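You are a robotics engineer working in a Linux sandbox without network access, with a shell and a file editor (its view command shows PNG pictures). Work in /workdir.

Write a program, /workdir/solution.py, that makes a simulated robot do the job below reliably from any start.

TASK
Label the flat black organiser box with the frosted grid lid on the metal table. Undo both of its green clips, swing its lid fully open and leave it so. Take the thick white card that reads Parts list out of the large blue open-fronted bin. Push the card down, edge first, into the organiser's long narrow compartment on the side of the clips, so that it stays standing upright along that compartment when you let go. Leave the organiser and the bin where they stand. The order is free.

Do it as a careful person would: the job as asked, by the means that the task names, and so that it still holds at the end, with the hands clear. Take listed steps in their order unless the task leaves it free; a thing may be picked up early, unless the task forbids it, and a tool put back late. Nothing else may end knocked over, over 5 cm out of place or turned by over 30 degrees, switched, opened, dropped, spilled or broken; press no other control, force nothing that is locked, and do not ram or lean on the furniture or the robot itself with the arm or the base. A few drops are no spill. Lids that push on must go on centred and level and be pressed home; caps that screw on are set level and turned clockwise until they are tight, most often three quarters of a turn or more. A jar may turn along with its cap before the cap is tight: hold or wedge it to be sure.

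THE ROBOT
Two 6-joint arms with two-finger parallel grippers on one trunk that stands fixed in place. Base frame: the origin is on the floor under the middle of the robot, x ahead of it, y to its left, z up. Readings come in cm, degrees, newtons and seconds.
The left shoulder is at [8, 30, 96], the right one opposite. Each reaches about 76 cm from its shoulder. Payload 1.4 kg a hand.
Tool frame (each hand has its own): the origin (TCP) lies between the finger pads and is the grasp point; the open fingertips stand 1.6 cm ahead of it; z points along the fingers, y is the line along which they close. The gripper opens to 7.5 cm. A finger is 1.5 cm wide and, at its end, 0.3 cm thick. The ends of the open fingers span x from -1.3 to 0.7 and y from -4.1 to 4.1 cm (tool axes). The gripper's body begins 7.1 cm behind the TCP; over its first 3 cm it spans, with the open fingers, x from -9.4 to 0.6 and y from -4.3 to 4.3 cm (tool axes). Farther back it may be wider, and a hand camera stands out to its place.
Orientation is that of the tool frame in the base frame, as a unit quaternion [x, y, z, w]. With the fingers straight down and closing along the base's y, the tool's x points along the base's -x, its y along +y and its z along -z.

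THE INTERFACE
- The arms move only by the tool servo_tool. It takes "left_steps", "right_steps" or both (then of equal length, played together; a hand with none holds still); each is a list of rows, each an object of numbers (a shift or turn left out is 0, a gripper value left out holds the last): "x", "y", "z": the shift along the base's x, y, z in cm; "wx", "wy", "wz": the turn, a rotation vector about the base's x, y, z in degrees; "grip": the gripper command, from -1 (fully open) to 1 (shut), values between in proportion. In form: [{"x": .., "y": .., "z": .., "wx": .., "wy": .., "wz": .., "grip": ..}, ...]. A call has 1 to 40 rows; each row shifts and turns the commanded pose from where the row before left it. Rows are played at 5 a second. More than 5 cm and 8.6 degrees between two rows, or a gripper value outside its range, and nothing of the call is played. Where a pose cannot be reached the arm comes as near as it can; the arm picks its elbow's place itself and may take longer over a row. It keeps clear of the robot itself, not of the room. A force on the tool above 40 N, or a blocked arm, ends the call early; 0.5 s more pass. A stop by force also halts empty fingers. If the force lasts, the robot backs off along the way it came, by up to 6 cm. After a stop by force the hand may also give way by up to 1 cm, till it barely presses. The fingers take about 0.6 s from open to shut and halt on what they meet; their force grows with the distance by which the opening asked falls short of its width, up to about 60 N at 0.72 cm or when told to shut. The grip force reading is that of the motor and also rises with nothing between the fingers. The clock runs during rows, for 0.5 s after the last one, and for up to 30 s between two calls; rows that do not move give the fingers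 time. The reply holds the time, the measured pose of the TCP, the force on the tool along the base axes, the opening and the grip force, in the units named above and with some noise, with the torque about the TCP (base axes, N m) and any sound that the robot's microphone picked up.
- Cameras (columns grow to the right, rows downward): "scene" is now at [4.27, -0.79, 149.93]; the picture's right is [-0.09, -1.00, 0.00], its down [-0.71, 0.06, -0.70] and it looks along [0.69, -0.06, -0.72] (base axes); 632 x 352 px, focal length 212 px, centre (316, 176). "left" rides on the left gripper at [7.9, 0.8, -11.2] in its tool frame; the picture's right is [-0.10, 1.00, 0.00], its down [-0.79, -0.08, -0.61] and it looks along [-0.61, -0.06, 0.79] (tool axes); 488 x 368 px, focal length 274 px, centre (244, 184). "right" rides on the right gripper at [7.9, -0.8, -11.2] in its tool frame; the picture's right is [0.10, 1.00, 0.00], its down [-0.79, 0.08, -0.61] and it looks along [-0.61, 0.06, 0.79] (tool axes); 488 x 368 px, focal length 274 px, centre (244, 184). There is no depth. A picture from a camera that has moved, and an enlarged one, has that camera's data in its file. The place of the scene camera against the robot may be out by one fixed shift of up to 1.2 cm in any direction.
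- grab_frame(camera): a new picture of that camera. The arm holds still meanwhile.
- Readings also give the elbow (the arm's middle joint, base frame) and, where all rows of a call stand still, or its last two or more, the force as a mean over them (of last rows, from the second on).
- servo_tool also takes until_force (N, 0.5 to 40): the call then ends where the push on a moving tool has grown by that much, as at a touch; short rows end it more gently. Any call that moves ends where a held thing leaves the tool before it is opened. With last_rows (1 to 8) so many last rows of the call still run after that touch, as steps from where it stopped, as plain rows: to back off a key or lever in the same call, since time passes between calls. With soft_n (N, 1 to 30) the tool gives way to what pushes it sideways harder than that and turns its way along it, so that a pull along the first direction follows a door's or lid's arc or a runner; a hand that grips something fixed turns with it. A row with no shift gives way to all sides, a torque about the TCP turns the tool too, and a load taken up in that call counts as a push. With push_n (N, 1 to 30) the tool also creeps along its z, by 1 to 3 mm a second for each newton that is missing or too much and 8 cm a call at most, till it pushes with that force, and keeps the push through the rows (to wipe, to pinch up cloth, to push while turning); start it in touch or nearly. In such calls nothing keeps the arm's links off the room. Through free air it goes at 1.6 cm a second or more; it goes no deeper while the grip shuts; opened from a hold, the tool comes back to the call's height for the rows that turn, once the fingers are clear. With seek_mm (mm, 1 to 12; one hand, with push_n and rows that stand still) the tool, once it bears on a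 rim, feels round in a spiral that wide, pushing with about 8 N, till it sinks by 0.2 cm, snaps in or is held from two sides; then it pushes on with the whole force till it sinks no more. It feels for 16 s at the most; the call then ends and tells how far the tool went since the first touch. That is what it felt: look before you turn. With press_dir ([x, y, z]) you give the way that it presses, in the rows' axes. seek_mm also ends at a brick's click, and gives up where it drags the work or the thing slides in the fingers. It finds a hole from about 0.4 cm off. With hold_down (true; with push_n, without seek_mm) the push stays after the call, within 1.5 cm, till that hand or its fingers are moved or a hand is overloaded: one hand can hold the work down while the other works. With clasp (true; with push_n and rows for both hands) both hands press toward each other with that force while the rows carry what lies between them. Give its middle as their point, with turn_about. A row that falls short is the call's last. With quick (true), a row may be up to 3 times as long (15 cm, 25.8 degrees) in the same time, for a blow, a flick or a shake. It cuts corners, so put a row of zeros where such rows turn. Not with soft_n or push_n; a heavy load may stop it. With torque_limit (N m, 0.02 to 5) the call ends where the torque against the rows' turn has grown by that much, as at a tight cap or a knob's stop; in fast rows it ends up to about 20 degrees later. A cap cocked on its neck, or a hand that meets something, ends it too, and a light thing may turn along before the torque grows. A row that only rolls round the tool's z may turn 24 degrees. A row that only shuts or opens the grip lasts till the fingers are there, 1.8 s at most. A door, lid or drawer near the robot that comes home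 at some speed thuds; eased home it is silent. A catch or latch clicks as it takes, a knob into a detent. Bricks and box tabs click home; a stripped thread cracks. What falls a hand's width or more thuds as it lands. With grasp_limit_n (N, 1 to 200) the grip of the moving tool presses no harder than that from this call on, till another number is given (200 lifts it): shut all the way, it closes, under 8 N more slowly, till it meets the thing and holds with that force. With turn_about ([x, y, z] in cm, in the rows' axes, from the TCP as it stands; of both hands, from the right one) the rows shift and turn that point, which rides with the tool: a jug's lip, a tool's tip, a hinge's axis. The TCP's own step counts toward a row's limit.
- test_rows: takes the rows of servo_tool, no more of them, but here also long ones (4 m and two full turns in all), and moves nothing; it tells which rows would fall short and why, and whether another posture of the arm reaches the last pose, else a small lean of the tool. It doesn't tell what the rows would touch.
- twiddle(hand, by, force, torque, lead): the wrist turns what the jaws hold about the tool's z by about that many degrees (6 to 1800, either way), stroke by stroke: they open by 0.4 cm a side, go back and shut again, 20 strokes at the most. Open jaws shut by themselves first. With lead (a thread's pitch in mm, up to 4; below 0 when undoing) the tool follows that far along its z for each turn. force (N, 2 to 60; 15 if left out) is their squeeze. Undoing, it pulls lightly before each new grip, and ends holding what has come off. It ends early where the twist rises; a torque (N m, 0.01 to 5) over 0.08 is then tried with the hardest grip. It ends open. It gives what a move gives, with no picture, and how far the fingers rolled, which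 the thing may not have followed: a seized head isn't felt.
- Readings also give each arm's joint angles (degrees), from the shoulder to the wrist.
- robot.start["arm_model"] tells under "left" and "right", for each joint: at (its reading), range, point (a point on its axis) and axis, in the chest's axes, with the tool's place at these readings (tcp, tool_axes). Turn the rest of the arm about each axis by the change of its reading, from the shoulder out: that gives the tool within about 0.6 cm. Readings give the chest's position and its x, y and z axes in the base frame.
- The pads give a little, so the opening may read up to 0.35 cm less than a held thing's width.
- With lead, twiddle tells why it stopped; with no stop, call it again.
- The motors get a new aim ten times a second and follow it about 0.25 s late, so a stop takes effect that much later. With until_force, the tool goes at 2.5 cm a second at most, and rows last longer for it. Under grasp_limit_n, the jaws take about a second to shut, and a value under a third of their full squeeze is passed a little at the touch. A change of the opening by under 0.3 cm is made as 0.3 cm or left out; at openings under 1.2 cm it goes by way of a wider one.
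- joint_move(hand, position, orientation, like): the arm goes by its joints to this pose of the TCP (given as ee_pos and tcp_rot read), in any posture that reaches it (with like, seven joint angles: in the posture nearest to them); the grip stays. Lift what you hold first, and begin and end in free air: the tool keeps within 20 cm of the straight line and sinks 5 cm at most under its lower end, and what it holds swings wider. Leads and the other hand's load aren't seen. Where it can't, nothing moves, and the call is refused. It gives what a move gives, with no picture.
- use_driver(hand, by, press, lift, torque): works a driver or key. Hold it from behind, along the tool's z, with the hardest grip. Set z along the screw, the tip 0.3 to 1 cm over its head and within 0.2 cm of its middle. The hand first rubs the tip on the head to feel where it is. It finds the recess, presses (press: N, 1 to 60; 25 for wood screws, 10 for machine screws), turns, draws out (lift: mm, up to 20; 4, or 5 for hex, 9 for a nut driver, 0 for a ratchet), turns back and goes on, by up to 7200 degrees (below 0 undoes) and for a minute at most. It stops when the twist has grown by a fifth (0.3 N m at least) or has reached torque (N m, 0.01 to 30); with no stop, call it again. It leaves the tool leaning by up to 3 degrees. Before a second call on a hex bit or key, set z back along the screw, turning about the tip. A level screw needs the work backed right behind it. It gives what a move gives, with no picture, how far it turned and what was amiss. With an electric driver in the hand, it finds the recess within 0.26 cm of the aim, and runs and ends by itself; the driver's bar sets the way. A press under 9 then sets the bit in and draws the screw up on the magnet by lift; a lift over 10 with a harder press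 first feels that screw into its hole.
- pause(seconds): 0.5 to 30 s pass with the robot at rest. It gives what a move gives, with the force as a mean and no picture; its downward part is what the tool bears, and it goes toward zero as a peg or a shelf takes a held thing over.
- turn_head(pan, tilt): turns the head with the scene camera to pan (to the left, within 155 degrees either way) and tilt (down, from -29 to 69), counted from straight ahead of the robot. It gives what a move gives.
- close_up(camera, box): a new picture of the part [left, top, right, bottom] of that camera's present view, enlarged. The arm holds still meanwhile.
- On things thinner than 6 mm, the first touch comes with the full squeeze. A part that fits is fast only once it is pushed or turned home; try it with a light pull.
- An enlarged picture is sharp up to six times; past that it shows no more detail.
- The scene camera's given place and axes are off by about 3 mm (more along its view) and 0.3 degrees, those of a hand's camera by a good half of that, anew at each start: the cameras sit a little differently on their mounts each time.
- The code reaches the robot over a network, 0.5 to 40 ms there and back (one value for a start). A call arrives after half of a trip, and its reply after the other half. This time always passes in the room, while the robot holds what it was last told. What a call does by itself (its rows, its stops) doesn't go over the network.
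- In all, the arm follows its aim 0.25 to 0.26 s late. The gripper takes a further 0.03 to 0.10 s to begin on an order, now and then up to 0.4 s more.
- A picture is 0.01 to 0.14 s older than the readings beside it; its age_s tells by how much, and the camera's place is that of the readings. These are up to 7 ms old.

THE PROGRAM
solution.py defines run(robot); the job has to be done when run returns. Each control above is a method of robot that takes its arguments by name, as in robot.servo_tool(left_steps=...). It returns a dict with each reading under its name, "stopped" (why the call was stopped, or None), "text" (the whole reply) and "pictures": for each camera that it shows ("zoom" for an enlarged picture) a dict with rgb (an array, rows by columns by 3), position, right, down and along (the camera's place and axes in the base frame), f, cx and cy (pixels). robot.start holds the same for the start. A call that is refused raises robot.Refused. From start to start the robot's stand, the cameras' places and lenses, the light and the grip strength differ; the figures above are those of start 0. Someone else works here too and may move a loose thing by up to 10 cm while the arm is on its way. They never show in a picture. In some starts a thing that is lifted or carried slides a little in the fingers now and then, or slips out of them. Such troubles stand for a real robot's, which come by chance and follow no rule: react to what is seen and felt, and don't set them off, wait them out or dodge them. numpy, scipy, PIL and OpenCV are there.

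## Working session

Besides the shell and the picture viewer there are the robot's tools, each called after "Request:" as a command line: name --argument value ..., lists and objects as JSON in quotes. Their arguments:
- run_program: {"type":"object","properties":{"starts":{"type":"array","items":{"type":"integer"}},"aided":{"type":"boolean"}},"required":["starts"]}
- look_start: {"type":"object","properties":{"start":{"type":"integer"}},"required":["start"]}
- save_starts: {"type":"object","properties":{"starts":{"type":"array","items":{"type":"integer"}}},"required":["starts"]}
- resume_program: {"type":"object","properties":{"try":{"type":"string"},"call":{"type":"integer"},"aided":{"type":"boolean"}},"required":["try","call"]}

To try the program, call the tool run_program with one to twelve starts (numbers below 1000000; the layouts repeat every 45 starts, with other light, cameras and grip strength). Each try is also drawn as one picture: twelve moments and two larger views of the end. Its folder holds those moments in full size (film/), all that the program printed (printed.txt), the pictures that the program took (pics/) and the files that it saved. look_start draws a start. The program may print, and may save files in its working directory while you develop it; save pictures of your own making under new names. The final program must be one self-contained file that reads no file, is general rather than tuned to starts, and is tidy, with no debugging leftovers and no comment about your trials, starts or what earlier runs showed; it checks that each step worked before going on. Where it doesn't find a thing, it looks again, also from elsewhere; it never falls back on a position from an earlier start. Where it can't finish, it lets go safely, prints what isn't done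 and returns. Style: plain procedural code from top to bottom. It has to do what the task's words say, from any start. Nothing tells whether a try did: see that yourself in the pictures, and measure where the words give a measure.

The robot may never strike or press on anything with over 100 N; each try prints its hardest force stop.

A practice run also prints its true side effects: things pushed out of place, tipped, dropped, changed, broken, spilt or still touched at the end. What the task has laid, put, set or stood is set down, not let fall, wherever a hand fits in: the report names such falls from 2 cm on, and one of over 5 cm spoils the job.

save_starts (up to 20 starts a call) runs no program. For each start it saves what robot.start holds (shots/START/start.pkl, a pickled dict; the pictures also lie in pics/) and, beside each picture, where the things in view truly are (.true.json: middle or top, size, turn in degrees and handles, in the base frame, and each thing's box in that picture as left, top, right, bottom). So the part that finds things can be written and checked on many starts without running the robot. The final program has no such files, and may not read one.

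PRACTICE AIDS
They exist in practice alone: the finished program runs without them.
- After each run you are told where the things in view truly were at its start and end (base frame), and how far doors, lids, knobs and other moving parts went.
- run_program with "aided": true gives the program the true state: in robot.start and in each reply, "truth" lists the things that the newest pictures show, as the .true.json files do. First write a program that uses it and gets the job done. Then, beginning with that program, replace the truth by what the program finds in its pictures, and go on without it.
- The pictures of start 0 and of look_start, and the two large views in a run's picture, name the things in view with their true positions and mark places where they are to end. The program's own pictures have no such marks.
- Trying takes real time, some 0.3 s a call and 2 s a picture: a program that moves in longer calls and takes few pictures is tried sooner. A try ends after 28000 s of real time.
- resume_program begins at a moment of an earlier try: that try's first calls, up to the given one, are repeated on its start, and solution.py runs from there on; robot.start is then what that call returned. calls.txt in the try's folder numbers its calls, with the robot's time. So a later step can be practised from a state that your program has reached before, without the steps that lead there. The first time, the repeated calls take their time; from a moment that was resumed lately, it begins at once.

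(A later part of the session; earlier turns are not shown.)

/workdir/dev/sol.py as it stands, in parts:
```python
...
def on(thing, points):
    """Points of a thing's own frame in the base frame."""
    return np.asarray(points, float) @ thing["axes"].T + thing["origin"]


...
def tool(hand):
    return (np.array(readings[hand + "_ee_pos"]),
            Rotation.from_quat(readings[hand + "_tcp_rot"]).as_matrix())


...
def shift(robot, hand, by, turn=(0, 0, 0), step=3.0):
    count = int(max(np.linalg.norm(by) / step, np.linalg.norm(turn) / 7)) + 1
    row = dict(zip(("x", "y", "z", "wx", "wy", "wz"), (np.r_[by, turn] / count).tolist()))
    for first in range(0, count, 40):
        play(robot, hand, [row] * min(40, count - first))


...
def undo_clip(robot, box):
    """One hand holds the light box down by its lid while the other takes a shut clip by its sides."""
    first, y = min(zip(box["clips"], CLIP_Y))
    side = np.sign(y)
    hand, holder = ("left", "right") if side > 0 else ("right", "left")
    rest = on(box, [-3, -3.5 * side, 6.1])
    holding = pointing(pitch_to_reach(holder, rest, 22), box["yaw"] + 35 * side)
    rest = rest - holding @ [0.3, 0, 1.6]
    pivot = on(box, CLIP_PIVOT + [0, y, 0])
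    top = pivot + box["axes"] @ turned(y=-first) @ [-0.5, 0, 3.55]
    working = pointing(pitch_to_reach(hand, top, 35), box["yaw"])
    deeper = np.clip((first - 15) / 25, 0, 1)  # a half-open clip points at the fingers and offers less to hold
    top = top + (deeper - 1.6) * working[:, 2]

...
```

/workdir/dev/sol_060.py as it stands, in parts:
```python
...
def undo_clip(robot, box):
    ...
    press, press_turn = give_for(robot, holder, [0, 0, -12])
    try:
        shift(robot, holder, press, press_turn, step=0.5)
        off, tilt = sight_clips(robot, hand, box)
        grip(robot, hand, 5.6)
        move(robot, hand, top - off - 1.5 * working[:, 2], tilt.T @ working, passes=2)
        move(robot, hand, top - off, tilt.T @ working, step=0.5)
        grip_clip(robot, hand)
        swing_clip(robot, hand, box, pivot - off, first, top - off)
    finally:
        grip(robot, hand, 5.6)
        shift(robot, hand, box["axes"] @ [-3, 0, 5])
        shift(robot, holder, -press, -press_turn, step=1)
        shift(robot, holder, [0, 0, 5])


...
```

```bash
cd /workdir && cat dev/dbg.py dev/t34.py dev/sumc.sh dev/sum.sh; ls; diff dev/sol_055.py dev/sol.py | head -150
```

```text
import pickle, inspect, builtins
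np.set_printoptions(precision=2,suppress=True,linewidth=170)
ARM={'left': {'at': [0.08, 26.69, 0.0, 93.19, 59.76, 90.38, -0.24], 'range': [[-148.0, 173.0], [-88.0, 118.0], [0.0, 0.0], [2.0, 175.0], [-88.0, 88.0], [2.0, 178.0], [-118.0, 118.0]], 'point': [[6.0, 30.0, -4.09], [8.0, 29.99, 0.0], [8.0, 29.99, 0.0], [19.86, 29.98, 23.59], [44.09, 29.94, 16.58], [48.09, 29.94, 9.21], [44.16, 29.97, 5.65]], 'axis': [[0.0, 0.0, -1.0], [0.0015, 1.0, 0.0], [0.0, 0.0, 0.0], [0.0015, 1.0, 0.0], [0.0015, 1.0, 0.0], [1.0, -0.0015, 0.0062], [-0.0062, -0.0066, 1.0]], 'slides': [False, False, False, False, False, False, False], 'tcp': [39.84, 30.08, -7.47], 'tool_axes': [[-1.0, 0.0057, -0.0062], [0.0057, 1.0, 0.0066], [0.0062, 0.0066, -1.0]]}, 'right': {'at': [-0.27, 26.86, 0.0, 93.34, 60.54, 89.94, -0.31], 'range': [[-148.0, 173.0], [-88.0, 118.0], [0.0, 0.0], [2.0, 175.0], [-88.0, 88.0], [2.0, 178.0], [-118.0, 118.0]], 'point': [[6.0, -30.0, -4.09], [8.0, -30.01, 0.0], [8.0, -30.01, 0.0], [19.93, -30.06, 23.55], [44.12, -30.17, 16.41], [47.97, -30.19, 8.96], [43.98, -30.17, 5.48]], 'axis': [[0.0, 0.0, 1.0], [0.0046, 1.0, 0.0], [0.0, 0.0, 0.0], [0.0046, 1.0, 0.0], [0.0046, 1.0, 0.0], [-0.9999, 0.0046, 0.0131], [-0.0131, 0.0012, -0.9999]], 'slides': [False, False, False, False, False, False, False], 'tcp': [39.41, -30.16, -7.56], 'tool_axes': [[-0.9999, -0.0008, 0.0131], [-0.0008, 1.0, 0.0012], [-0.0131, 0.0012, -0.9999]]}}
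LOG=[]; TRUTH={}; TR=open('trace.txt','w')
def tr(*a): builtins.print(f"{readings.get('time',0):5.0f}",*a,file=TR,flush=True)
def print(*a): builtins.print(*a); tr('PRINT',*a)
def tr_truth(*names):
    T=TRUTH; g=lambda n,*k:' '.join(str(T[n].get(x)) for x in k) if n in T else ''
    d=dict(clips=g('near organiser front clip','now')+' '+g('near organiser rear clip','now'),lid=g('near organiser lid','now'),org=g('parts organiser','centre','yaw','tilt'),bin=g('stacking bin','centre','yaw'),card=g('parts manual','centre','yaw','tilt','foot_top_z'))
    return '| '+' '.join(f'{n} {d[n]}' for n in names) if T else ''
class Spy:
    def __init__(s,r): s.r=r; s.start=dict(r.start); s.Refused=r.Refused; s.start['arm_model']=s.start.get('arm_model') or ARM; s.note(r.start,'start')
    def note(s,rep,name):
        for t in rep.get('truth') or []:
            old=TRUTH.get(t['name'])
            if old and 'yaw' in t and 'tilt' in t and 'centre' in t and 'near org' not in t['name'] and np.linalg.norm(np.subtract(old['centre'],t['centre']))>1.0 and not(t['name']=='parts manual' and 0.7<rep.get('left_finger_gap',readings['left_finger_gap'])<1.6):
                tr('JUMP',t['name'],old['centre'],'->',t['centre'],t['yaw'],t['tilt'],'L',rep.get('left_ee_pos'),'R',rep.get('right_ee_pos'))
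            TRUTH[t['name']]=t
        by=[f.function for f in inspect.stack(0)[2:12]]
        for c,p in (rep.get('pictures') or {}).items():
            LOG.append(dict(cam=c,pic=p,r={k:v for k,v in readings.items() if k not in('pictures','truth','text')},truth=dict(TRUTH),by=by))
        if name=='servo_tool':
            odd=[l for l in rep['text'].split('\n') if not l.startswith(('time','left_','right_','chest','head','left joints','right joints','stops so far'))]
            if odd: tr('NOTE',[b for b in by if b not in('play','shift','move','w','g')][:1],' '.join(odd)[:200])
            if 'touch_down' in by or (by[:3]==['play','shift','undo_clip']): tr('   _',rep['left_ee_pos'],rep['right_ee_pos'],rep['left_force'][2],rep['right_force'][2],tr_truth('org'))
            if 'swing_lid' in by: tr('   ;',rep['right_ee_pos'],rep['right_force'],tr_truth('lid','org'))
            if 'move_card' in by: tr('   .',rep['left_ee_pos'],rep['left_finger_gap'],tr_truth('card'),[round(a) for a in rep['left_joint angles']],tr_truth('bin'))
    def __getattr__(s,n):
        f=getattr(s.r,n)
        def g(**k):
            rep=f(**k); s.note(rep,n); return rep
        return g
def wrap(name,show):
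    f=globals()[name]
    def w(*a,**k):
        r=f(*a,**k); t=show(r,*a)
        if t: tr(name,t)
        return r
    globals()[name]=w
LAST={}
wrap('fit',lambda r,*a:LAST.update(fit=r,all=LAST.get('all',[])+[r]))
_sight=sight
def sight(*a,**k):
    LAST['all']=[]
    try: return _sight(*a,**k)
    finally: b=max(LAST['all'],key=lambda r:r[1]); tr('sight',a[1],a[3].__name__,b[0],round(b[1],2))
wrap('find_organiser',lambda b,*a:f"{b['origin']} {b['yaw']:.1f} {b['clips']} {tr_truth('org','clips','lid')}")
wrap('lid_angle',lambda r,*a:str(r))
wrap('find_bin_and_card',lambda r,*a:f"{r[0]['origin']} {r[0]['yaw']:.1f} {r[1]['origin']} {turn_between(turned(z=90),r[1]['axes'])} {LAST['fit'][1]:.2f} {tr_truth('bin','card')}")
wrap('stance',lambda r,*a:f"{r[0]} {r[1]} {tr_truth('card')}" if inspect.stack(0)[2].function!='lean_of' else '')
_give=give_for
def give_for(robot,hand,force):
    f=inspect.stack(0)[1]
    if f.function=='swing_clip': tr('   ,',hand,round(f.frame.f_locals['angle']),f.frame.f_locals['force'],tr_truth('clips','org'),readings[hand+'_force'])
    return _give(robot,hand,force)
wrap('see_held_card',lambda r,robot,held:f"moved in hand {r[1]['axes'].T@tool('left')[1]@(r[2]['origin']-held['origin'])} {r[1]['axes'].T@tool('left')[1]@turn_between(held['axes'],r[2]['axes'])}")
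_con=contrast
def contrast(*a):
    r=_con(*a)
    if inspect.currentframe().f_back.f_code.co_name=='confirm_card': tr('confirm',round(r))
    return r
_gcl=grip_clip
def grip_clip(robot,hand):
    L=inspect.stack(0)[1].frame.f_locals; e=tool(hand)[0]-(L['top']-L['off']); o=tr_truth('org')
    try: _gcl(robot,hand)
    finally: tr('GRIP',hand,'short',L.get('short'),'err',e,readings[hand+'_finger_gap'],o)
_run=run
def run(robot):
    try: _run(Spy(robot))
    finally:
        tr('END',tr_truth('org','clips','lid','bin','card')); pickle.dump(LOG,open('log.pkl','wb'))

def run(robot):
    robot=Spy(robot); readings.update(robot.start)
    try: work_until(robot, clips_undone, undo_clip, tries=7)
    except RuntimeError as e: print('GAVE UP',e)
    tr('END',tr_truth('org','clips'))
#!/bin/bash
for d in /workdir/runs/$1; do t=$d/trace.txt; printf "%s: " $(basename $d)
grep -E '   ,' $t | awk '{if($3!=h||$4+0<l-20){if(h)printf "F%s->%s; ",m,l;h=$3;m=0;printf "%s ",h}; if($5+0>m&&$4+0<40)m=$5+0; l=$4+0} END{printf "F%s->%s  ",m,l}'
grep find_org $t | sed -E 's/.*\| org \[([-0-9.]+), ([-0-9.]+), 87.5\] ([-0-9.]+) 0 clips ([-0-9.]+) ([-0-9.]+).*/\1 \2 \3 \4 \5/' | awk 'NR==1{x=$1;y=$2;next}{printf "(%.1f %.1f %d|%d %d) ",$1-x,$2-y,$3,$4,$5}END{print ""}'
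grep -E 'NOTE|JUMP|PRINT' $t | grep -v 'heard: click$' | grep -v 'The clips are undone' | cut -c1-160
done
#!/bin/bash
# compact summary of runs matching $1
for d in /workdir/runs/$1; do echo "== $(basename $d)"; t=$d/trace.txt
grep -E '   ,' $t | awk '{if($3!=h||$4+0<l-20){if(h)printf "F%s->%s; ",m,l;h=$3;m=0;printf "%s ",h}; if($5+0>m&&$4+0<40)m=$5+0; l=$4+0} END{printf "F%s->%s\n",m,l}'
grep -E 'NOTE|JUMP|PRINT' $t | grep -v 'heard: click$' | grep -v 'The clips are undone' | cut -c1-190
grep 'see_held' $t | head -1 | cut -c1-110
grep stance $t | awk 'END{print NR" stances"}' | tr '\n' ' '; grep END $t | cut -c8-; done
dev
pics
runs
shots
solution.py
start0
tmp
348c348
<     """Fit the clips in an enlarged picture, trying each of them shut and undone."""
---
>     """Fit the clips in an enlarged picture, trying each of them shut, half open and undone."""
356c356
<     for angles in itertools.product((0, 72), repeat=2):
---
>     for angles in itertools.product((0, 36, 72), repeat=2):
522,523c522,526
< def swing_clip(robot, hand, box, pivot, first):
<     """Pull the gripped clip from its first angle round to its stop, harder where its catch holds it."""
---
> def swing_clip(robot, hand, box, pivot, first, aim):
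>     """Pull the gripped clip from its first angle round to its stop, harder where its catch holds it.
> 
>     The aim is the place that the hand was last sent to.
>     """
527c530
<     aim, aim_axes, force, last = start, start_axes, 1.5, first
---
>     aim_axes, force, last = start_axes, 1.5, first
532c535
<         if angle > 86 or (angle > 62 and force > 4):
---
>         if angle > 84 or force > (3 if angle > 62 else 13):
534,535c537,538
<         force, last = (min(force + 1, 14) if angle - last < 4 else 2), angle
<         goal = min(angle + 8, 90)
---
>         force, last = (force + 1 if angle - last < 4 else 2), angle
>         goal = min(angle + 8, 80)
562c565,566
<     top = top - 1.6 * working[:, 2]
---
>     deeper = np.clip((first - 15) / 25, 0, 1)  # a half-open clip points at the fingers and offers less to hold
>     top = top + (deeper - 1.6) * working[:, 2]
579c583,585
<         move(robot, hand, top - off, tilt.T @ working, passes=2, step=0.5)
---
>         move(robot, hand, top - off, tilt.T @ working, step=0.5)
>         short = top - off - tool(hand)[0]
>         shift(robot, hand, short, step=0.5)
581c587
<         swing_clip(robot, hand, box, pivot - off, first)
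---
>         swing_clip(robot, hand, box, pivot - off, first, top - off + short)
668a675,685
> def lean_of(box, card):
>     return stance(box, card)[1][1]
> 
> 
> def seated(box, card):
>     """Whether the card's lower edge lies down in the compartment and along it, however the card leans."""
>     foot, (droop, lean, twist) = stance(box, card)
>     return (abs(foot[0] - COMPARTMENT_X) < 3.7 and abs(foot[1]) < 4.5 and -0.3 < foot[2] < 1.4 + abs(lean) / 50
>             and abs(droop) < 4 and abs(twist) < 12)
> 
> 
711c728,729
<         if stands(*see_held_card(robot, held)[:2]):
---
>         box, card, _ = see_held_card(robot, held)
>         if seated(box, card) and abs(lean_of(box, card)) < 4:
733,736c751,758
< def stands(box, card):
<     foot, (droop, lean, twist) = stance(box, card)
<     return (abs(foot[0] - COMPARTMENT_X) < 2.5 and abs(foot[1]) < 4.5 and foot[2] < FLOOR_Z + 1
<             and max(abs(droop), abs(lean)) < 4 and abs(twist) < 12)
---
> def seated_card(box):
>     """The card as it is seen in the compartment, upright or fallen back, or None."""
>     for lean in (0, 55, 30):
>         card = read_card(box["view"], {"origin": on(box, [COMPARTMENT_X - lean / 25, 0, FLOOR_Z]),
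>                                        "axes": box["axes"] @ turned(y=lean)})
>         if card and seated(box, card):
>             return card
>     return None
740,741c762,795
<     card = read_card(box["view"], {"origin": on(box, [COMPARTMENT_X, 0, FLOOR_Z]), "axes": box["axes"]})
<     return card is not None and stands(box, card)
---
>     card = seated_card(box)
>     return card is not None and abs(lean_of(box, card)) < 6
> 
> 
> def leans_back(robot):
>     box = see_organiser(robot, picture(robot, "scene"))
>     card = box and seated_card(box)
>     return card is not None and lean_of(box, card) > 1
> 
> 
> def raise_card(robot, box, card):
>     """Reach under the edge of a card that has fallen back, and tip it forward on one finger till it stands."""
>     axes = pointing(78, box["yaw"] + 62, 60)
>     finger = axes @ [-0.3, -3.75, 1.6]
>     grip(robot, "right", 7.5)
>     move(robot, "right", on(box, [-13, -14, 7]) - finger, axes, passes=2)
>     off, tilt = sight_clips(robot, "right", box)
> 
>     def finger_to(y, lean, passes=1, step=1.0):
>         point = card["origin"] + box["axes"] @ turned(y=lean) @ [1.4, y, 13.5]
>         move(robot, "right", point - finger - off, tilt.T @ axes, passes, step)
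> 
>     first = lean_of(box, card)
>     finger_to(-14, first - 10, step=2)
>     finger_to(-9, first, passes=2)
>     try:
>         finger_to(-5.7, first, passes=2, step=0.5)
>         for lean in np.r_[np.linspace(first, min(first, 12), 5), 10:-1:-2]:
>             finger_to(-5.7, lean, step=0.7)
>             if lean < 10 and not leans_back(robot):
>                 break
>     finally:
>         shift(robot, "right", box["axes"] @ [1, 0, 0], step=0.5)
>         shift(robot, "right", box["axes"] @ [-1, -6, 1], step=1.5)
762a817,824
> def place_card(robot, box):
>     card = seated_card(box)
>     if card and lean_of(box, card) > 0:
>         raise_card(robot, box, card)
>     else:
>         move_card(robot, box)
> 
> 
787c849
<         work_until(robot, card_stands, move_card, tries=5)
---
>         work_until(robot, card_stands, place_card, tries=5)
```

```bash
cd /workdir && python - <<'E'
s=open('dev/sol.py').read()
s=s.replace("""        short = top - off - tool(hand)[0]
        shift(robot, hand, short, step=0.5)
""","")
s=s.replace("first, top - off + short)","first, top - off)")
s=s.replace("rest = on(box, [-3, -3.5 * side, 6.1])","rest = on(box, [-2.3, -4.5 * side, 6.1])")
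open('dev/sol.py','w').write(s)
E
grep -n "short\|rest = " dev/sol.py; cat dev/sol.py dev/dbg.py dev/t34.py > solution.py; python -c "import solution"; rm -f trace.txt
```

```text
146:    """Lower the hand in short steps till it no longer follows them."""
513:    """Hold the clip lightly, so that it can turn in the fingers; a short squeeze centres a hand that sticks."""
559:    rest = on(box, [-2.3, -4.5 * side, 6.1])
561:    rest = rest - holding @ [0.3, 0, 1.6]
```

Request:
run_program --starts '[91,1,96,4408,6610,98,104,92]' --aided true

```text
start 91: the program ran to its end; ended at 125 s after 105 calls; force stops 0; side effects: none; picture: runs/068_start91/film.png
truly, at the start (base frame, cm): near organiser front clip middle [45.7, -23.0, 89.3], turned to 0.0 degrees (shut 0.0, open 75.0); near organiser rear clip middle [45.7, -7.0, 89.3], turned to 0.0 degrees (shut 0.0, open 75.0); near organiser lid middle [53.6, -15.0, 90.4], turned to -0.0 degrees (shut 0.0, open 105.0); parts manual middle [56.0, 8.9, 93.6], turned -90.0 degrees; parts organiser middle [54.0, -15.0, 87.5], turned 0.0 degrees; stacking bin middle [56.0, 17.0, 91.2], turned -90.0 degrees; front pull cord middle [73.7, -22.5, 86.1]; lid pull block middle [78.5, -21.2, 86.8], turned -90.0 degrees; cabinet latch middle [42.6, 54.7, 59.5], turned to -0.0 degrees (shut 0.0, open 90.0); rear pull cord middle [80.5, -21.0, 86.2]; control cabinet door middle [43.0, 32.1, 47.0], turned to 0.0 degrees (shut 0.0, open 115.0)
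truly, at the end (base frame, cm): near organiser front clip middle [45.0, -23.1, 87.0], turned to 75.0 degrees (shut 0.0, open 75.0); near organiser rear clip middle [44.5, -7.1, 87.0], turned to 74.8 degrees (shut 0.0, open 75.0); near organiser lid middle [54.1, -14.8, 90.4], turned to -0.0 degrees (shut 0.0, open 105.0); parts manual middle [56.0, 8.9, 93.6], turned -90.0 degrees; near organiser compartment top [50.8, -14.9, 85.4], turned 2.0 degrees; parts organiser middle [54.5, -14.8, 87.5], turned 2.0 degrees; stacking bin middle [56.0, 17.0, 91.2], turned -90.0 degrees
truly, parts that move: near organiser front clip turns from 0 (shut) to 75 (open) degrees: 0 at the start, 0 to 75 on the way, 75 at the end; near organiser rear clip turns from 0 (shut) to 75 (open) degrees: 0 at the start, 0 to 75 on the way, 74.8 at the end; near organiser lid turns from 0 (shut) to 105 (open) degrees: -0 at the start, -0 to -0 on the way, -0 at the end; cabinet latch turns from 0 (shut) to 90 (open) degrees: -0 at the start, -0 to -0 on the way, -0 at the end; control cabinet door turns from 0 (shut) to 115 (open) degrees: 0 at the start, 0 to 0 on the way, 0 at the end; waffle iron lid turns from 0 (shut) to 100 (open) degrees: -0 at the start, -0 to -0 on the way, -0 at the end; browning dial turns from 0 (shut) to 240 (open) degrees: 0 at the start, 0 to 0 on the way, 0 at the end

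start 1: the program ran to its end; ended at 147 s after 117 calls; force stops 0; side effects: none; picture: runs/068_start1/film.png
truly, at the start (base frame, cm): near organiser front clip middle [45.7, -23.0, 89.3], turned to 0.0 degrees (shut 0.0, open 75.0); near organiser rear clip middle [45.7, -7.0, 89.3], turned to 0.0 degrees (shut 0.0, open 75.0); near organiser lid middle [53.6, -15.0, 90.4], turned to -0.0 degrees (shut 0.0, open 105.0); parts manual middle [56.0, 8.9, 93.6], turned -90.0 degrees; parts organiser middle [54.0, -15.0, 87.5], turned 0.0 degrees; stacking bin middle [56.0, 17.0, 91.2], turned -90.0 degrees; front pull cord middle [73.7, -22.5, 86.1]; lid pull block middle [78.5, -21.2, 86.8], turned -90.0 degrees; cabinet latch middle [42.6, 54.7, 59.5], turned to -0.0 degrees (shut 0.0, open 90.0); rear pull cord middle [80.5, -21.0, 86.2]; control cabinet door middle [43.0, 32.1, 47.0], turned to 0.0 degrees (shut 0.0, open 115.0)
truly, at the end (base frame, cm): near organiser front clip middle [44.2, -22.8, 87.0], turned to 75.0 degrees (shut 0.0, open 75.0); near organiser rear clip middle [44.3, -6.8, 87.0], turned to 75.0 degrees (shut 0.0, open 75.0); near organiser lid middle [53.7, -14.8, 90.4], turned to -0.0 degrees (shut 0.0, open 105.0); parts manual middle [56.0, 8.9, 93.6], turned -90.0 degrees; near organiser compartment top [50.4, -14.8, 85.4], turned 0.0 degrees; parts organiser middle [54.1, -14.8, 87.5], turned 0.0 degrees; stacking bin middle [56.0, 17.0, 91.2], turned -90.0 degrees
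truly, parts that move: near organiser front clip turns from 0 (shut) to 75 (open) degrees: 0 at the start, 0 to 75 on the way, 75 at the end; near organiser rear clip turns from 0 (shut) to 75 (open) degrees: 0 at the start, 0 to 75 on the way, 75 at the end; near organiser lid turns from 0 (shut) to 105 (open) degrees: -0 at the start, -0 to -0 on the way, -0 at the end; cabinet latch turns from 0 (shut) to 90 (open) degrees: -0 at the start, -0 to -0 on the way, -0 at the end; control cabinet door turns from 0 (shut) to 115 (open) degrees: 0 at the start, 0 to 0 on the way, 0 at the end; waffle iron lid turns from 0 (shut) to 100 (open) degrees: -0 at the start, -0 to -0 on the way, -0 at the end; browning dial turns from 0 (shut) to 240 (open) degrees: 0 at the start, 0 to 0 on the way, 0 at the end
Looking again: the right hand was stopped: stopped in row 4 (right hand): the held thing left the tool; the commanded pose is now the measured one

start 96: the program ran to its end; ended at 115 s after 96 calls; force stops 0; side effects: none; picture: runs/068_start96/film.png
truly, at the start (base frame, cm): near organiser front clip middle [45.7, -23.0, 89.3], turned to 0.0 degrees (shut 0.0, open 75.0); near organiser rear clip middle [45.7, -7.0, 89.3], turned to 0.0 degrees (shut 0.0, open 75.0); near organiser lid middle [53.6, -15.0, 90.4], turned to -0.0 degrees (shut 0.0, open 105.0); parts manual middle [56.0, 8.9, 93.6], turned -90.0 degrees; parts organiser middle [54.0, -15.0, 87.5], turned 0.0 degrees; stacking bin middle [56.0, 17.0, 91.2], turned -90.0 degrees; front pull cord middle [73.7, -22.5, 86.1]; cabinet latch middle [42.6, 54.7, 59.5], turned to -0.0 degrees (shut 0.0, open 90.0); lid pull block middle [78.5, -21.2, 86.8], turned -90.0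 degrees; rear pull cord middle [80.5, -21.0, 86.2]; control cabinet door middle [43.0, 32.1, 47.0], turned to 0.0 degrees (shut 0.0, open 115.0)
truly, at the end (base frame, cm): near organiser front clip middle [44.3, -23.0, 87.0], turned to 75.0 degrees (shut 0.0, open 75.0); near organiser rear clip middle [44.5, -7.0, 87.0], turned to 75.0 degrees (shut 0.0, open 75.0); near organiser lid middle [53.8, -15.1, 90.4], turned to -0.0 degrees (shut 0.0, open 105.0); parts manual middle [56.0, 8.9, 93.6], turned -90.0 degrees; near organiser compartment top [50.5, -15.1, 85.4], turned -1.0 degrees; stacking bin middle [56.0, 17.0, 91.2], turned -90.0 degrees; parts organiser middle [54.2, -15.1, 87.5], turned -1.0 degrees
truly, parts that move: near organiser front clip turns from 0 (shut) to 75 (open) degrees: 0 at the start, 0 to 75 on the way, 75 at the end; near organiser rear clip turns from 0 (shut) to 75 (open) degrees: 0 at the start, 0 to 75 on the way, 75 at the end; near organiser lid turns from 0 (shut) to 105 (open) degrees: -0 at the start, -0 to -0 on the way, -0 at the end; cabinet latch turns from 0 (shut) to 90 (open) degrees: -0 at the start, -0 to -0 on the way, -0 at the end; control cabinet door turns from 0 (shut) to 115 (open) degrees: 0 at the start, 0 to 0 on the way, 0 at the end; waffle iron lid turns from 0 (shut) to 100 (open) degrees: -0 at the start, -0 to -0 on the way, -0 at the end; browning dial turns from 0 (shut) to 240 (open) degrees: 0 at the start, 0 to 0 on the way, 0 at the end

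start 4408: the program ran to its end; ended at 115 s after 94 calls; force stops 0; side effects: none; picture: runs/068_start4408/film.png
truly, at the start (base frame, cm): near organiser front clip middle [50.7, -18.0, 89.3], turned to 0.0 degrees (shut 0.0, open 75.0); near organiser rear clip middle [50.7, -2.0, 89.3], turned to 0.0 degrees (shut 0.0, open 75.0); near organiser lid middle [58.6, -10.0, 90.4], turned to -0.0 degrees (shut 0.0, open 105.0); parts manual middle [61.0, 13.9, 93.6], turned -90.0 degrees; near organiser compartment top [55.3, -10.0, 85.4], turned 0.0 degrees; stacking bin middle [61.1, 22.0, 91.2], turned -90.0 degrees; parts organiser middle [59.0, -10.0, 87.5], turned 0.0 degrees; front pull cord middle [78.7, -17.5, 86.1]; cabinet latch middle [47.6, 59.7, 59.5], turned to -0.0 degrees (shut 0.0, open 90.0); control cabinet door middle [48.0, 37.1, 47.0], turned to 0.0 degrees (shut 0.0, open 115.0); round flask middle [81.8, 39.5, 91.8], turned -90.0 degrees
truly, at the end (base frame, cm): near organiser front clip middle [49.8, -18.0, 87.0], turned to 75.0 degrees (shut 0.0, open 75.0); near organiser rear clip middle [49.9, -2.0, 87.0], turned to 75.0 degrees (shut 0.0, open 75.0); near organiser lid middle [59.2, -10.0, 90.4], turned to -0.0 degrees (shut 0.0, open 105.0); parts manual middle [61.0, 13.9, 93.6], turned -90.0 degrees; near organiser compartment top [55.9, -10.0, 85.4], turned 0.0 degrees; stacking bin middle [61.1, 22.0, 91.2], turned -90.0 degrees
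truly, parts that move: near organiser front clip turns from 0 (shut) to 75 (open) degrees: 0 at the start, 0 to 75 on the way, 75 at the end; near organiser rear clip turns from 0 (shut) to 75 (open) degrees: 0 at the start, 0 to 75 on the way, 75 at the end; near organiser lid turns from 0 (shut) to 105 (open) degrees: -0 at the start, -0 to -0 on the way, -0 at the end; cabinet latch turns from 0 (shut) to 90 (open) degrees: -0 at the start, -0 to -0 on the way, -0 at the end; control cabinet door turns from 0 (shut) to 115 (open) degrees: 0 at the start, 0 to 0 on the way, 0 at the end; waffle iron lid turns from 0 (shut) to 100 (open) degrees: -0 at the start, -0 to -0 on the way, -0 at the end; browning dial turns from 0 (shut) to 240 (open) degrees: 0 at the start, 0 to 0 on the way, 0 at the end

start 6610: the program ran to its end; ended at 118 s after 98 calls; force stops 0; side effects: none; picture: runs/068_start6610/film.png
truly, at the start (base frame, cm): near organiser front clip middle [40.7, -18.0, 89.3], turned to 0.0 degrees (shut 0.0, open 75.0); near organiser rear clip middle [40.7, -2.0, 89.3], turned to 0.0 degrees (shut 0.0, open 75.0); near organiser lid middle [48.6, -10.0, 90.4], turned to -0.0 degrees (shut 0.0, open 105.0); parts manual middle [51.0, 13.9, 93.6], turned -90.0 degrees; parts organiser middle [49.0, -10.0, 87.5], turned 0.0 degrees; stacking bin middle [51.0, 22.0, 91.2], turned -90.0 degrees; front pull cord middle [68.7, -17.5, 86.1]; lid pull block middle [73.5, -16.2, 86.8], turned -90.0 degrees; rear pull cord middle [75.5, -16.0, 86.2]; waffle iron lid middle [79.5, -34.6, 92.5], turned to -0.0 degrees (shut 0.0, open 100.0); waffle iron middle [79.9, -34.6, 87.7], turned -90.0 degrees; browning dial middle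 [80.5, -34.6, 95.4], turned to 0.0 degrees (shut 0.0, open 240.0); cabinet latch middle [37.6, 59.7, 59.5], turned to -0.0 degrees (shut 0.0, open 90.0); round flask middle [71.8, 39.5, 91.8], turned -90.0 degrees; control cabinet door middle [38.0, 37.1, 47.0], turned to 0.0 degrees (shut 0.0, open 115.0); paper towel middle [82.8, -34.0, 85.0], its own corners [[65.8, -23.0, 85.0], [65.8, -45.0, 85.0], [99.8, -45.0, 85.0], [99.8, -23.0, 85.0]], 100% lying open
truly, at the end (base frame, cm): near organiser front clip middle [40.0, -18.2, 87.0], turned to 74.9 degrees (shut 0.0, open 75.0); near organiser rear clip middle [39.0, -2.3, 87.0], turned to 75.0 degrees (shut 0.0, open 75.0); near organiser lid middle [48.9, -9.7, 90.4], turned to -0.0 degrees (shut 0.0, open 105.0); parts manual middle [51.0, 13.9, 93.6], turned -90.0 degrees; near organiser compartment top [45.6, -9.9, 85.4], turned 3.0 degrees; stacking bin middle [51.0, 22.0, 91.2], turned -90.0 degrees; parts organiser middle [49.3, -9.6, 87.5], turned 3.0 degrees
truly, parts that move: near organiser front clip turns from 0 (shut) to 75 (open) degrees: 0 at the start, 0 to 75 on the way, 74.9 at the end; near organiser rear clip turns from 0 (shut) to 75 (open) degrees: 0 at the start, 0 to 75 on the way, 75 at the end; near organiser lid turns from 0 (shut) to 105 (open) degrees: -0 at the start, -0 to -0 on the way, -0 at the end; waffle iron lid turns from 0 (shut) to 100 (open) degrees: -0 at the start, -0 to -0 on the way, -0 at the end; browning dial turns from 0 (shut) to 240 (open) degrees: 0 at the start, 0 to 0 on the way, 0 at the end; cabinet latch turns from 0 (shut) to 90 (open) degrees: -0 at the start, -0 to -0 on the way, -0 at the end; control cabinet door turns from 0 (shut) to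 115 (open) degrees: 0 at the start, 0 to 0 on the way, 0 at the end

start 98: the program ran to its end; ended at 201 s after 158 calls; force stops 0; side effects: none; picture: runs/068_start98/film.png
truly, at the start (base frame, cm): near organiser front clip middle [50.7, -18.0, 89.3], turned to 0.0 degrees (shut 0.0, open 75.0); near organiser rear clip middle [50.7, -2.0, 89.3], turned to 0.0 degrees (shut 0.0, open 75.0); near organiser lid middle [58.6, -10.0, 90.4], turned to -0.0 degrees (shut 0.0, open 105.0); parts manual middle [61.0, 13.9, 93.6], turned -90.0 degrees; stacking bin middle [61.0, 22.0, 91.2], turned -90.0 degrees; parts organiser middle [59.0, -10.0, 87.5], turned 0.0 degrees; front pull cord middle [78.7, -17.5, 86.1]; cabinet latch middle [47.6, 59.7, 59.5], turned to -0.0 degrees (shut 0.0, open 90.0); control cabinet door middle [48.0, 37.1, 47.0], turned to 0.0 degrees (shut 0.0, open 115.0); round flask middle [81.8, 39.5, 91.8], turned -90.0 degrees
truly, at the end (base frame, cm): near organiser front clip middle [49.2, -17.9, 87.0], turned to 75.0 degrees (shut 0.0, open 75.0); near organiser rear clip middle [49.2, -1.9, 87.0], turned to 75.0 degrees (shut 0.0, open 75.0); near organiser lid middle [58.6, -9.9, 90.4], turned to -0.0 degrees (shut 0.0, open 105.0); parts manual middle [61.0, 13.9, 93.6], turned -90.0 degrees; near organiser compartment top [55.3, -9.9, 85.4], turned 0.0 degrees; stacking bin middle [61.0, 22.0, 91.2], turned -90.0 degrees
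truly, parts that move: near organiser front clip turns from 0 (shut) to 75 (open) degrees: 0 at the start, 0 to 75 on the way, 75 at the end; near organiser rear clip turns from 0 (shut) to 75 (open) degrees: 0 at the start, 0 to 75 on the way, 75 at the end; near organiser lid turns from 0 (shut) to 105 (open) degrees: -0 at the start, -0 to -0 on the way, -0 at the end; cabinet latch turns from 0 (shut) to 90 (open) degrees: -0 at the start, -0 to -0 on the way, -0 at the end; control cabinet door turns from 0 (shut) to 115 (open) degrees: 0 at the start, 0 to 0 on the way, 0 at the end; waffle iron lid turns from 0 (shut) to 100 (open) degrees: -0 at the start, -0 to -0 on the way, -0 at the end; browning dial turns from 0 (shut) to 240 (open) degrees: 0 at the start, 0 to 0 on the way, 0 at the end
Looking again: the right hand was stopped: stopped in row 2 (right hand): the held thing left the tool; the commanded pose is now the measured one
Looking again: the right hand was stopped: stopped in row 4 (right hand): the held thing left the tool; the commanded pose is now the measured one

start 104: the program ran to its end; ended at 153 s after 127 calls; force stops 0; side effects: none; picture: runs/068_start104/film.png
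truly, at the start (base frame, cm): near organiser front clip middle [40.7, -18.0, 89.3], turned to 0.0 degrees (shut 0.0, open 75.0); near organiser rear clip middle [40.7, -2.0, 89.3], turned to 0.0 degrees (shut 0.0, open 75.0); near organiser lid middle [48.6, -10.0, 90.4], turned to -0.0 degrees (shut 0.0, open 105.0); parts manual middle [51.0, 13.9, 93.6], turned -90.0 degrees; parts organiser middle [49.0, -10.0, 87.5], turned 0.0 degrees; stacking bin middle [51.1, 22.0, 91.2], turned -90.0 degrees; front pull cord middle [68.7, -17.5, 86.1]; lid pull block middle [73.5, -16.2, 86.8], turned -90.0 degrees; rear pull cord middle [75.5, -16.0, 86.2]; waffle iron lid middle [79.5, -34.6, 92.5], turned to -0.0 degrees (shut 0.0, open 100.0); waffle iron middle [79.9, -34.6, 87.7], turned -90.0 degrees; browning dial middle [80.5, -34.6, 95.4], turned to 0.0 degrees (shut 0.0, open 240.0); cabinet latch middle [37.6, 59.7, 59.5], turned to -0.0 degrees (shut 0.0, open 90.0); round flask middle [71.8, 39.5, 91.8], turned -90.0 degrees; control cabinet door middle [38.0, 37.1, 47.0], turned to 0.0 degrees (shut 0.0, open 115.0); paper towel middle [82.8, -34.0, 85.0], its own corners [[65.8, -23.0, 85.0], [65.8, -45.0, 85.0], [99.8, -45.0, 85.0], [99.8, -23.0, 85.0]], 100% lying open
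truly, at the end (base frame, cm): near organiser front clip middle [39.6, -18.0, 87.0], turned to 75.0 degrees (shut 0.0, open 75.0); near organiser rear clip middle [39.3, -2.0, 87.0], turned to 75.0 degrees (shut 0.0, open 75.0); near organiser lid middle [48.9, -9.8, 90.4], turned to -0.0 degrees (shut 0.0, open 105.0); parts manual middle [51.0, 13.9, 93.6], turned -90.0 degrees; near organiser compartment top [45.6, -9.9, 85.4], turned 1.0 degrees; stacking bin middle [51.1, 22.0, 91.2], turned -90.0 degrees; parts organiser middle [49.3, -9.8, 87.5], turned 1.0 degrees
truly, parts that move: near organiser front clip turns from 0 (shut) to 75 (open) degrees: 0 at the start, 0 to 75 on the way, 75 at the end; near organiser rear clip turns from 0 (shut) to 75 (open) degrees: 0 at the start, 0 to 75 on the way, 75 at the end; near organiser lid turns from 0 (shut) to 105 (open) degrees: -0 at the start, -0 to -0 on the way, -0 at the end; waffle iron lid turns from 0 (shut) to 100 (open) degrees: -0 at the start, -0 to -0 on the way, -0 at the end; browning dial turns from 0 (shut) to 240 (open) degrees: 0 at the start, 0 to 0 on the way, 0 at the end; cabinet latch turns from 0 (shut) to 90 (open) degrees: -0 at the start, -0 to -0 on the way, -0 at the end; control cabinet door turns from 0 (shut) to 115 (open) degrees: 0 at the start, 0 to 0 on the way, 0 at the end
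Looking again: the right hand was stopped: stopped in row 2 (right hand): the held thing left the tool; the commanded pose is now the measured one

start 92: the program ran to its end; ended at 107 s after 88 calls; force stops 0; side effects: none; picture: runs/068_start92/film.png
truly, at the start (base frame, cm): near organiser front clip middle [45.7, -18.0, 89.3], turned to 0.0 degrees (shut 0.0, open 75.0); near organiser rear clip middle [45.7, -2.0, 89.3], turned to 0.0 degrees (shut 0.0, open 75.0); near organiser lid middle [53.6, -10.0, 90.4], turned to -0.0 degrees (shut 0.0, open 105.0); parts manual middle [56.0, 13.9, 93.6], turned -90.0 degrees; near organiser compartment top [50.3, -10.0, 85.4], turned 0.0 degrees; parts organiser middle [54.0, -10.0, 87.5], turned 0.0 degrees; stacking bin middle [56.0, 22.0, 91.2], turned -90.0 degrees; front pull cord middle [73.7, -17.5, 86.1]; lid pull block middle [78.5, -16.2, 86.8], turned -90.0 degrees; rear pull cord middle [80.5, -16.0, 86.2]; cabinet latch middle [42.6, 59.7, 59.5], turned to -0.0 degrees (shut 0.0, open 90.0); control cabinet door middle [43.0, 37.1, 47.0], turned to 0.0 degrees (shut 0.0, open 115.0)
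truly, at the end (base frame, cm): near organiser front clip middle [44.4, -18.0, 87.0], turned to 75.0 degrees (shut 0.0, open 75.0); near organiser rear clip middle [44.6, -2.0, 87.0], turned to 75.0 degrees (shut 0.0, open 75.0); near organiser lid middle [53.9, -10.1, 90.4], turned to -0.0 degrees (shut 0.0, open 105.0); parts manual middle [56.0, 13.9, 93.6], turned -90.0 degrees; near organiser compartment top [50.6, -10.1, 85.4], turned -1.0 degrees; stacking bin middle [56.0, 22.0, 91.2], turned -90.0 degrees; parts organiser middle [54.3, -10.2, 87.5], turned -1.0 degrees
truly, parts that move: near organiser front clip turns from 0 (shut) to 75 (open) degrees: 0 at the start, 0 to 75 on the way, 75 at the end; near organiser rear clip turns from 0 (shut) to 75 (open) degrees: 0 at the start, 0 to 75 on the way, 75 at the end; near organiser lid turns from 0 (shut) to 105 (open) degrees: -0 at the start, -0 to -0 on the way, -0 at the end; cabinet latch turns from 0 (shut) to 90 (open) degrees: -0 at the start, -0 to -0 on the way, -0 at the end; control cabinet door turns from 0 (shut) to 115 (open) degrees: 0 at the start, 0 to 0 on the way, 0 at the end; waffle iron lid turns from 0 (shut) to 100 (open) degrees: -0 at the start, -0 to -0 on the way, -0 at the end; browning dial turns from 0 (shut) to 240 (open) degrees: 0 at the start, 0 to 0 on the way, 0 at the end
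```

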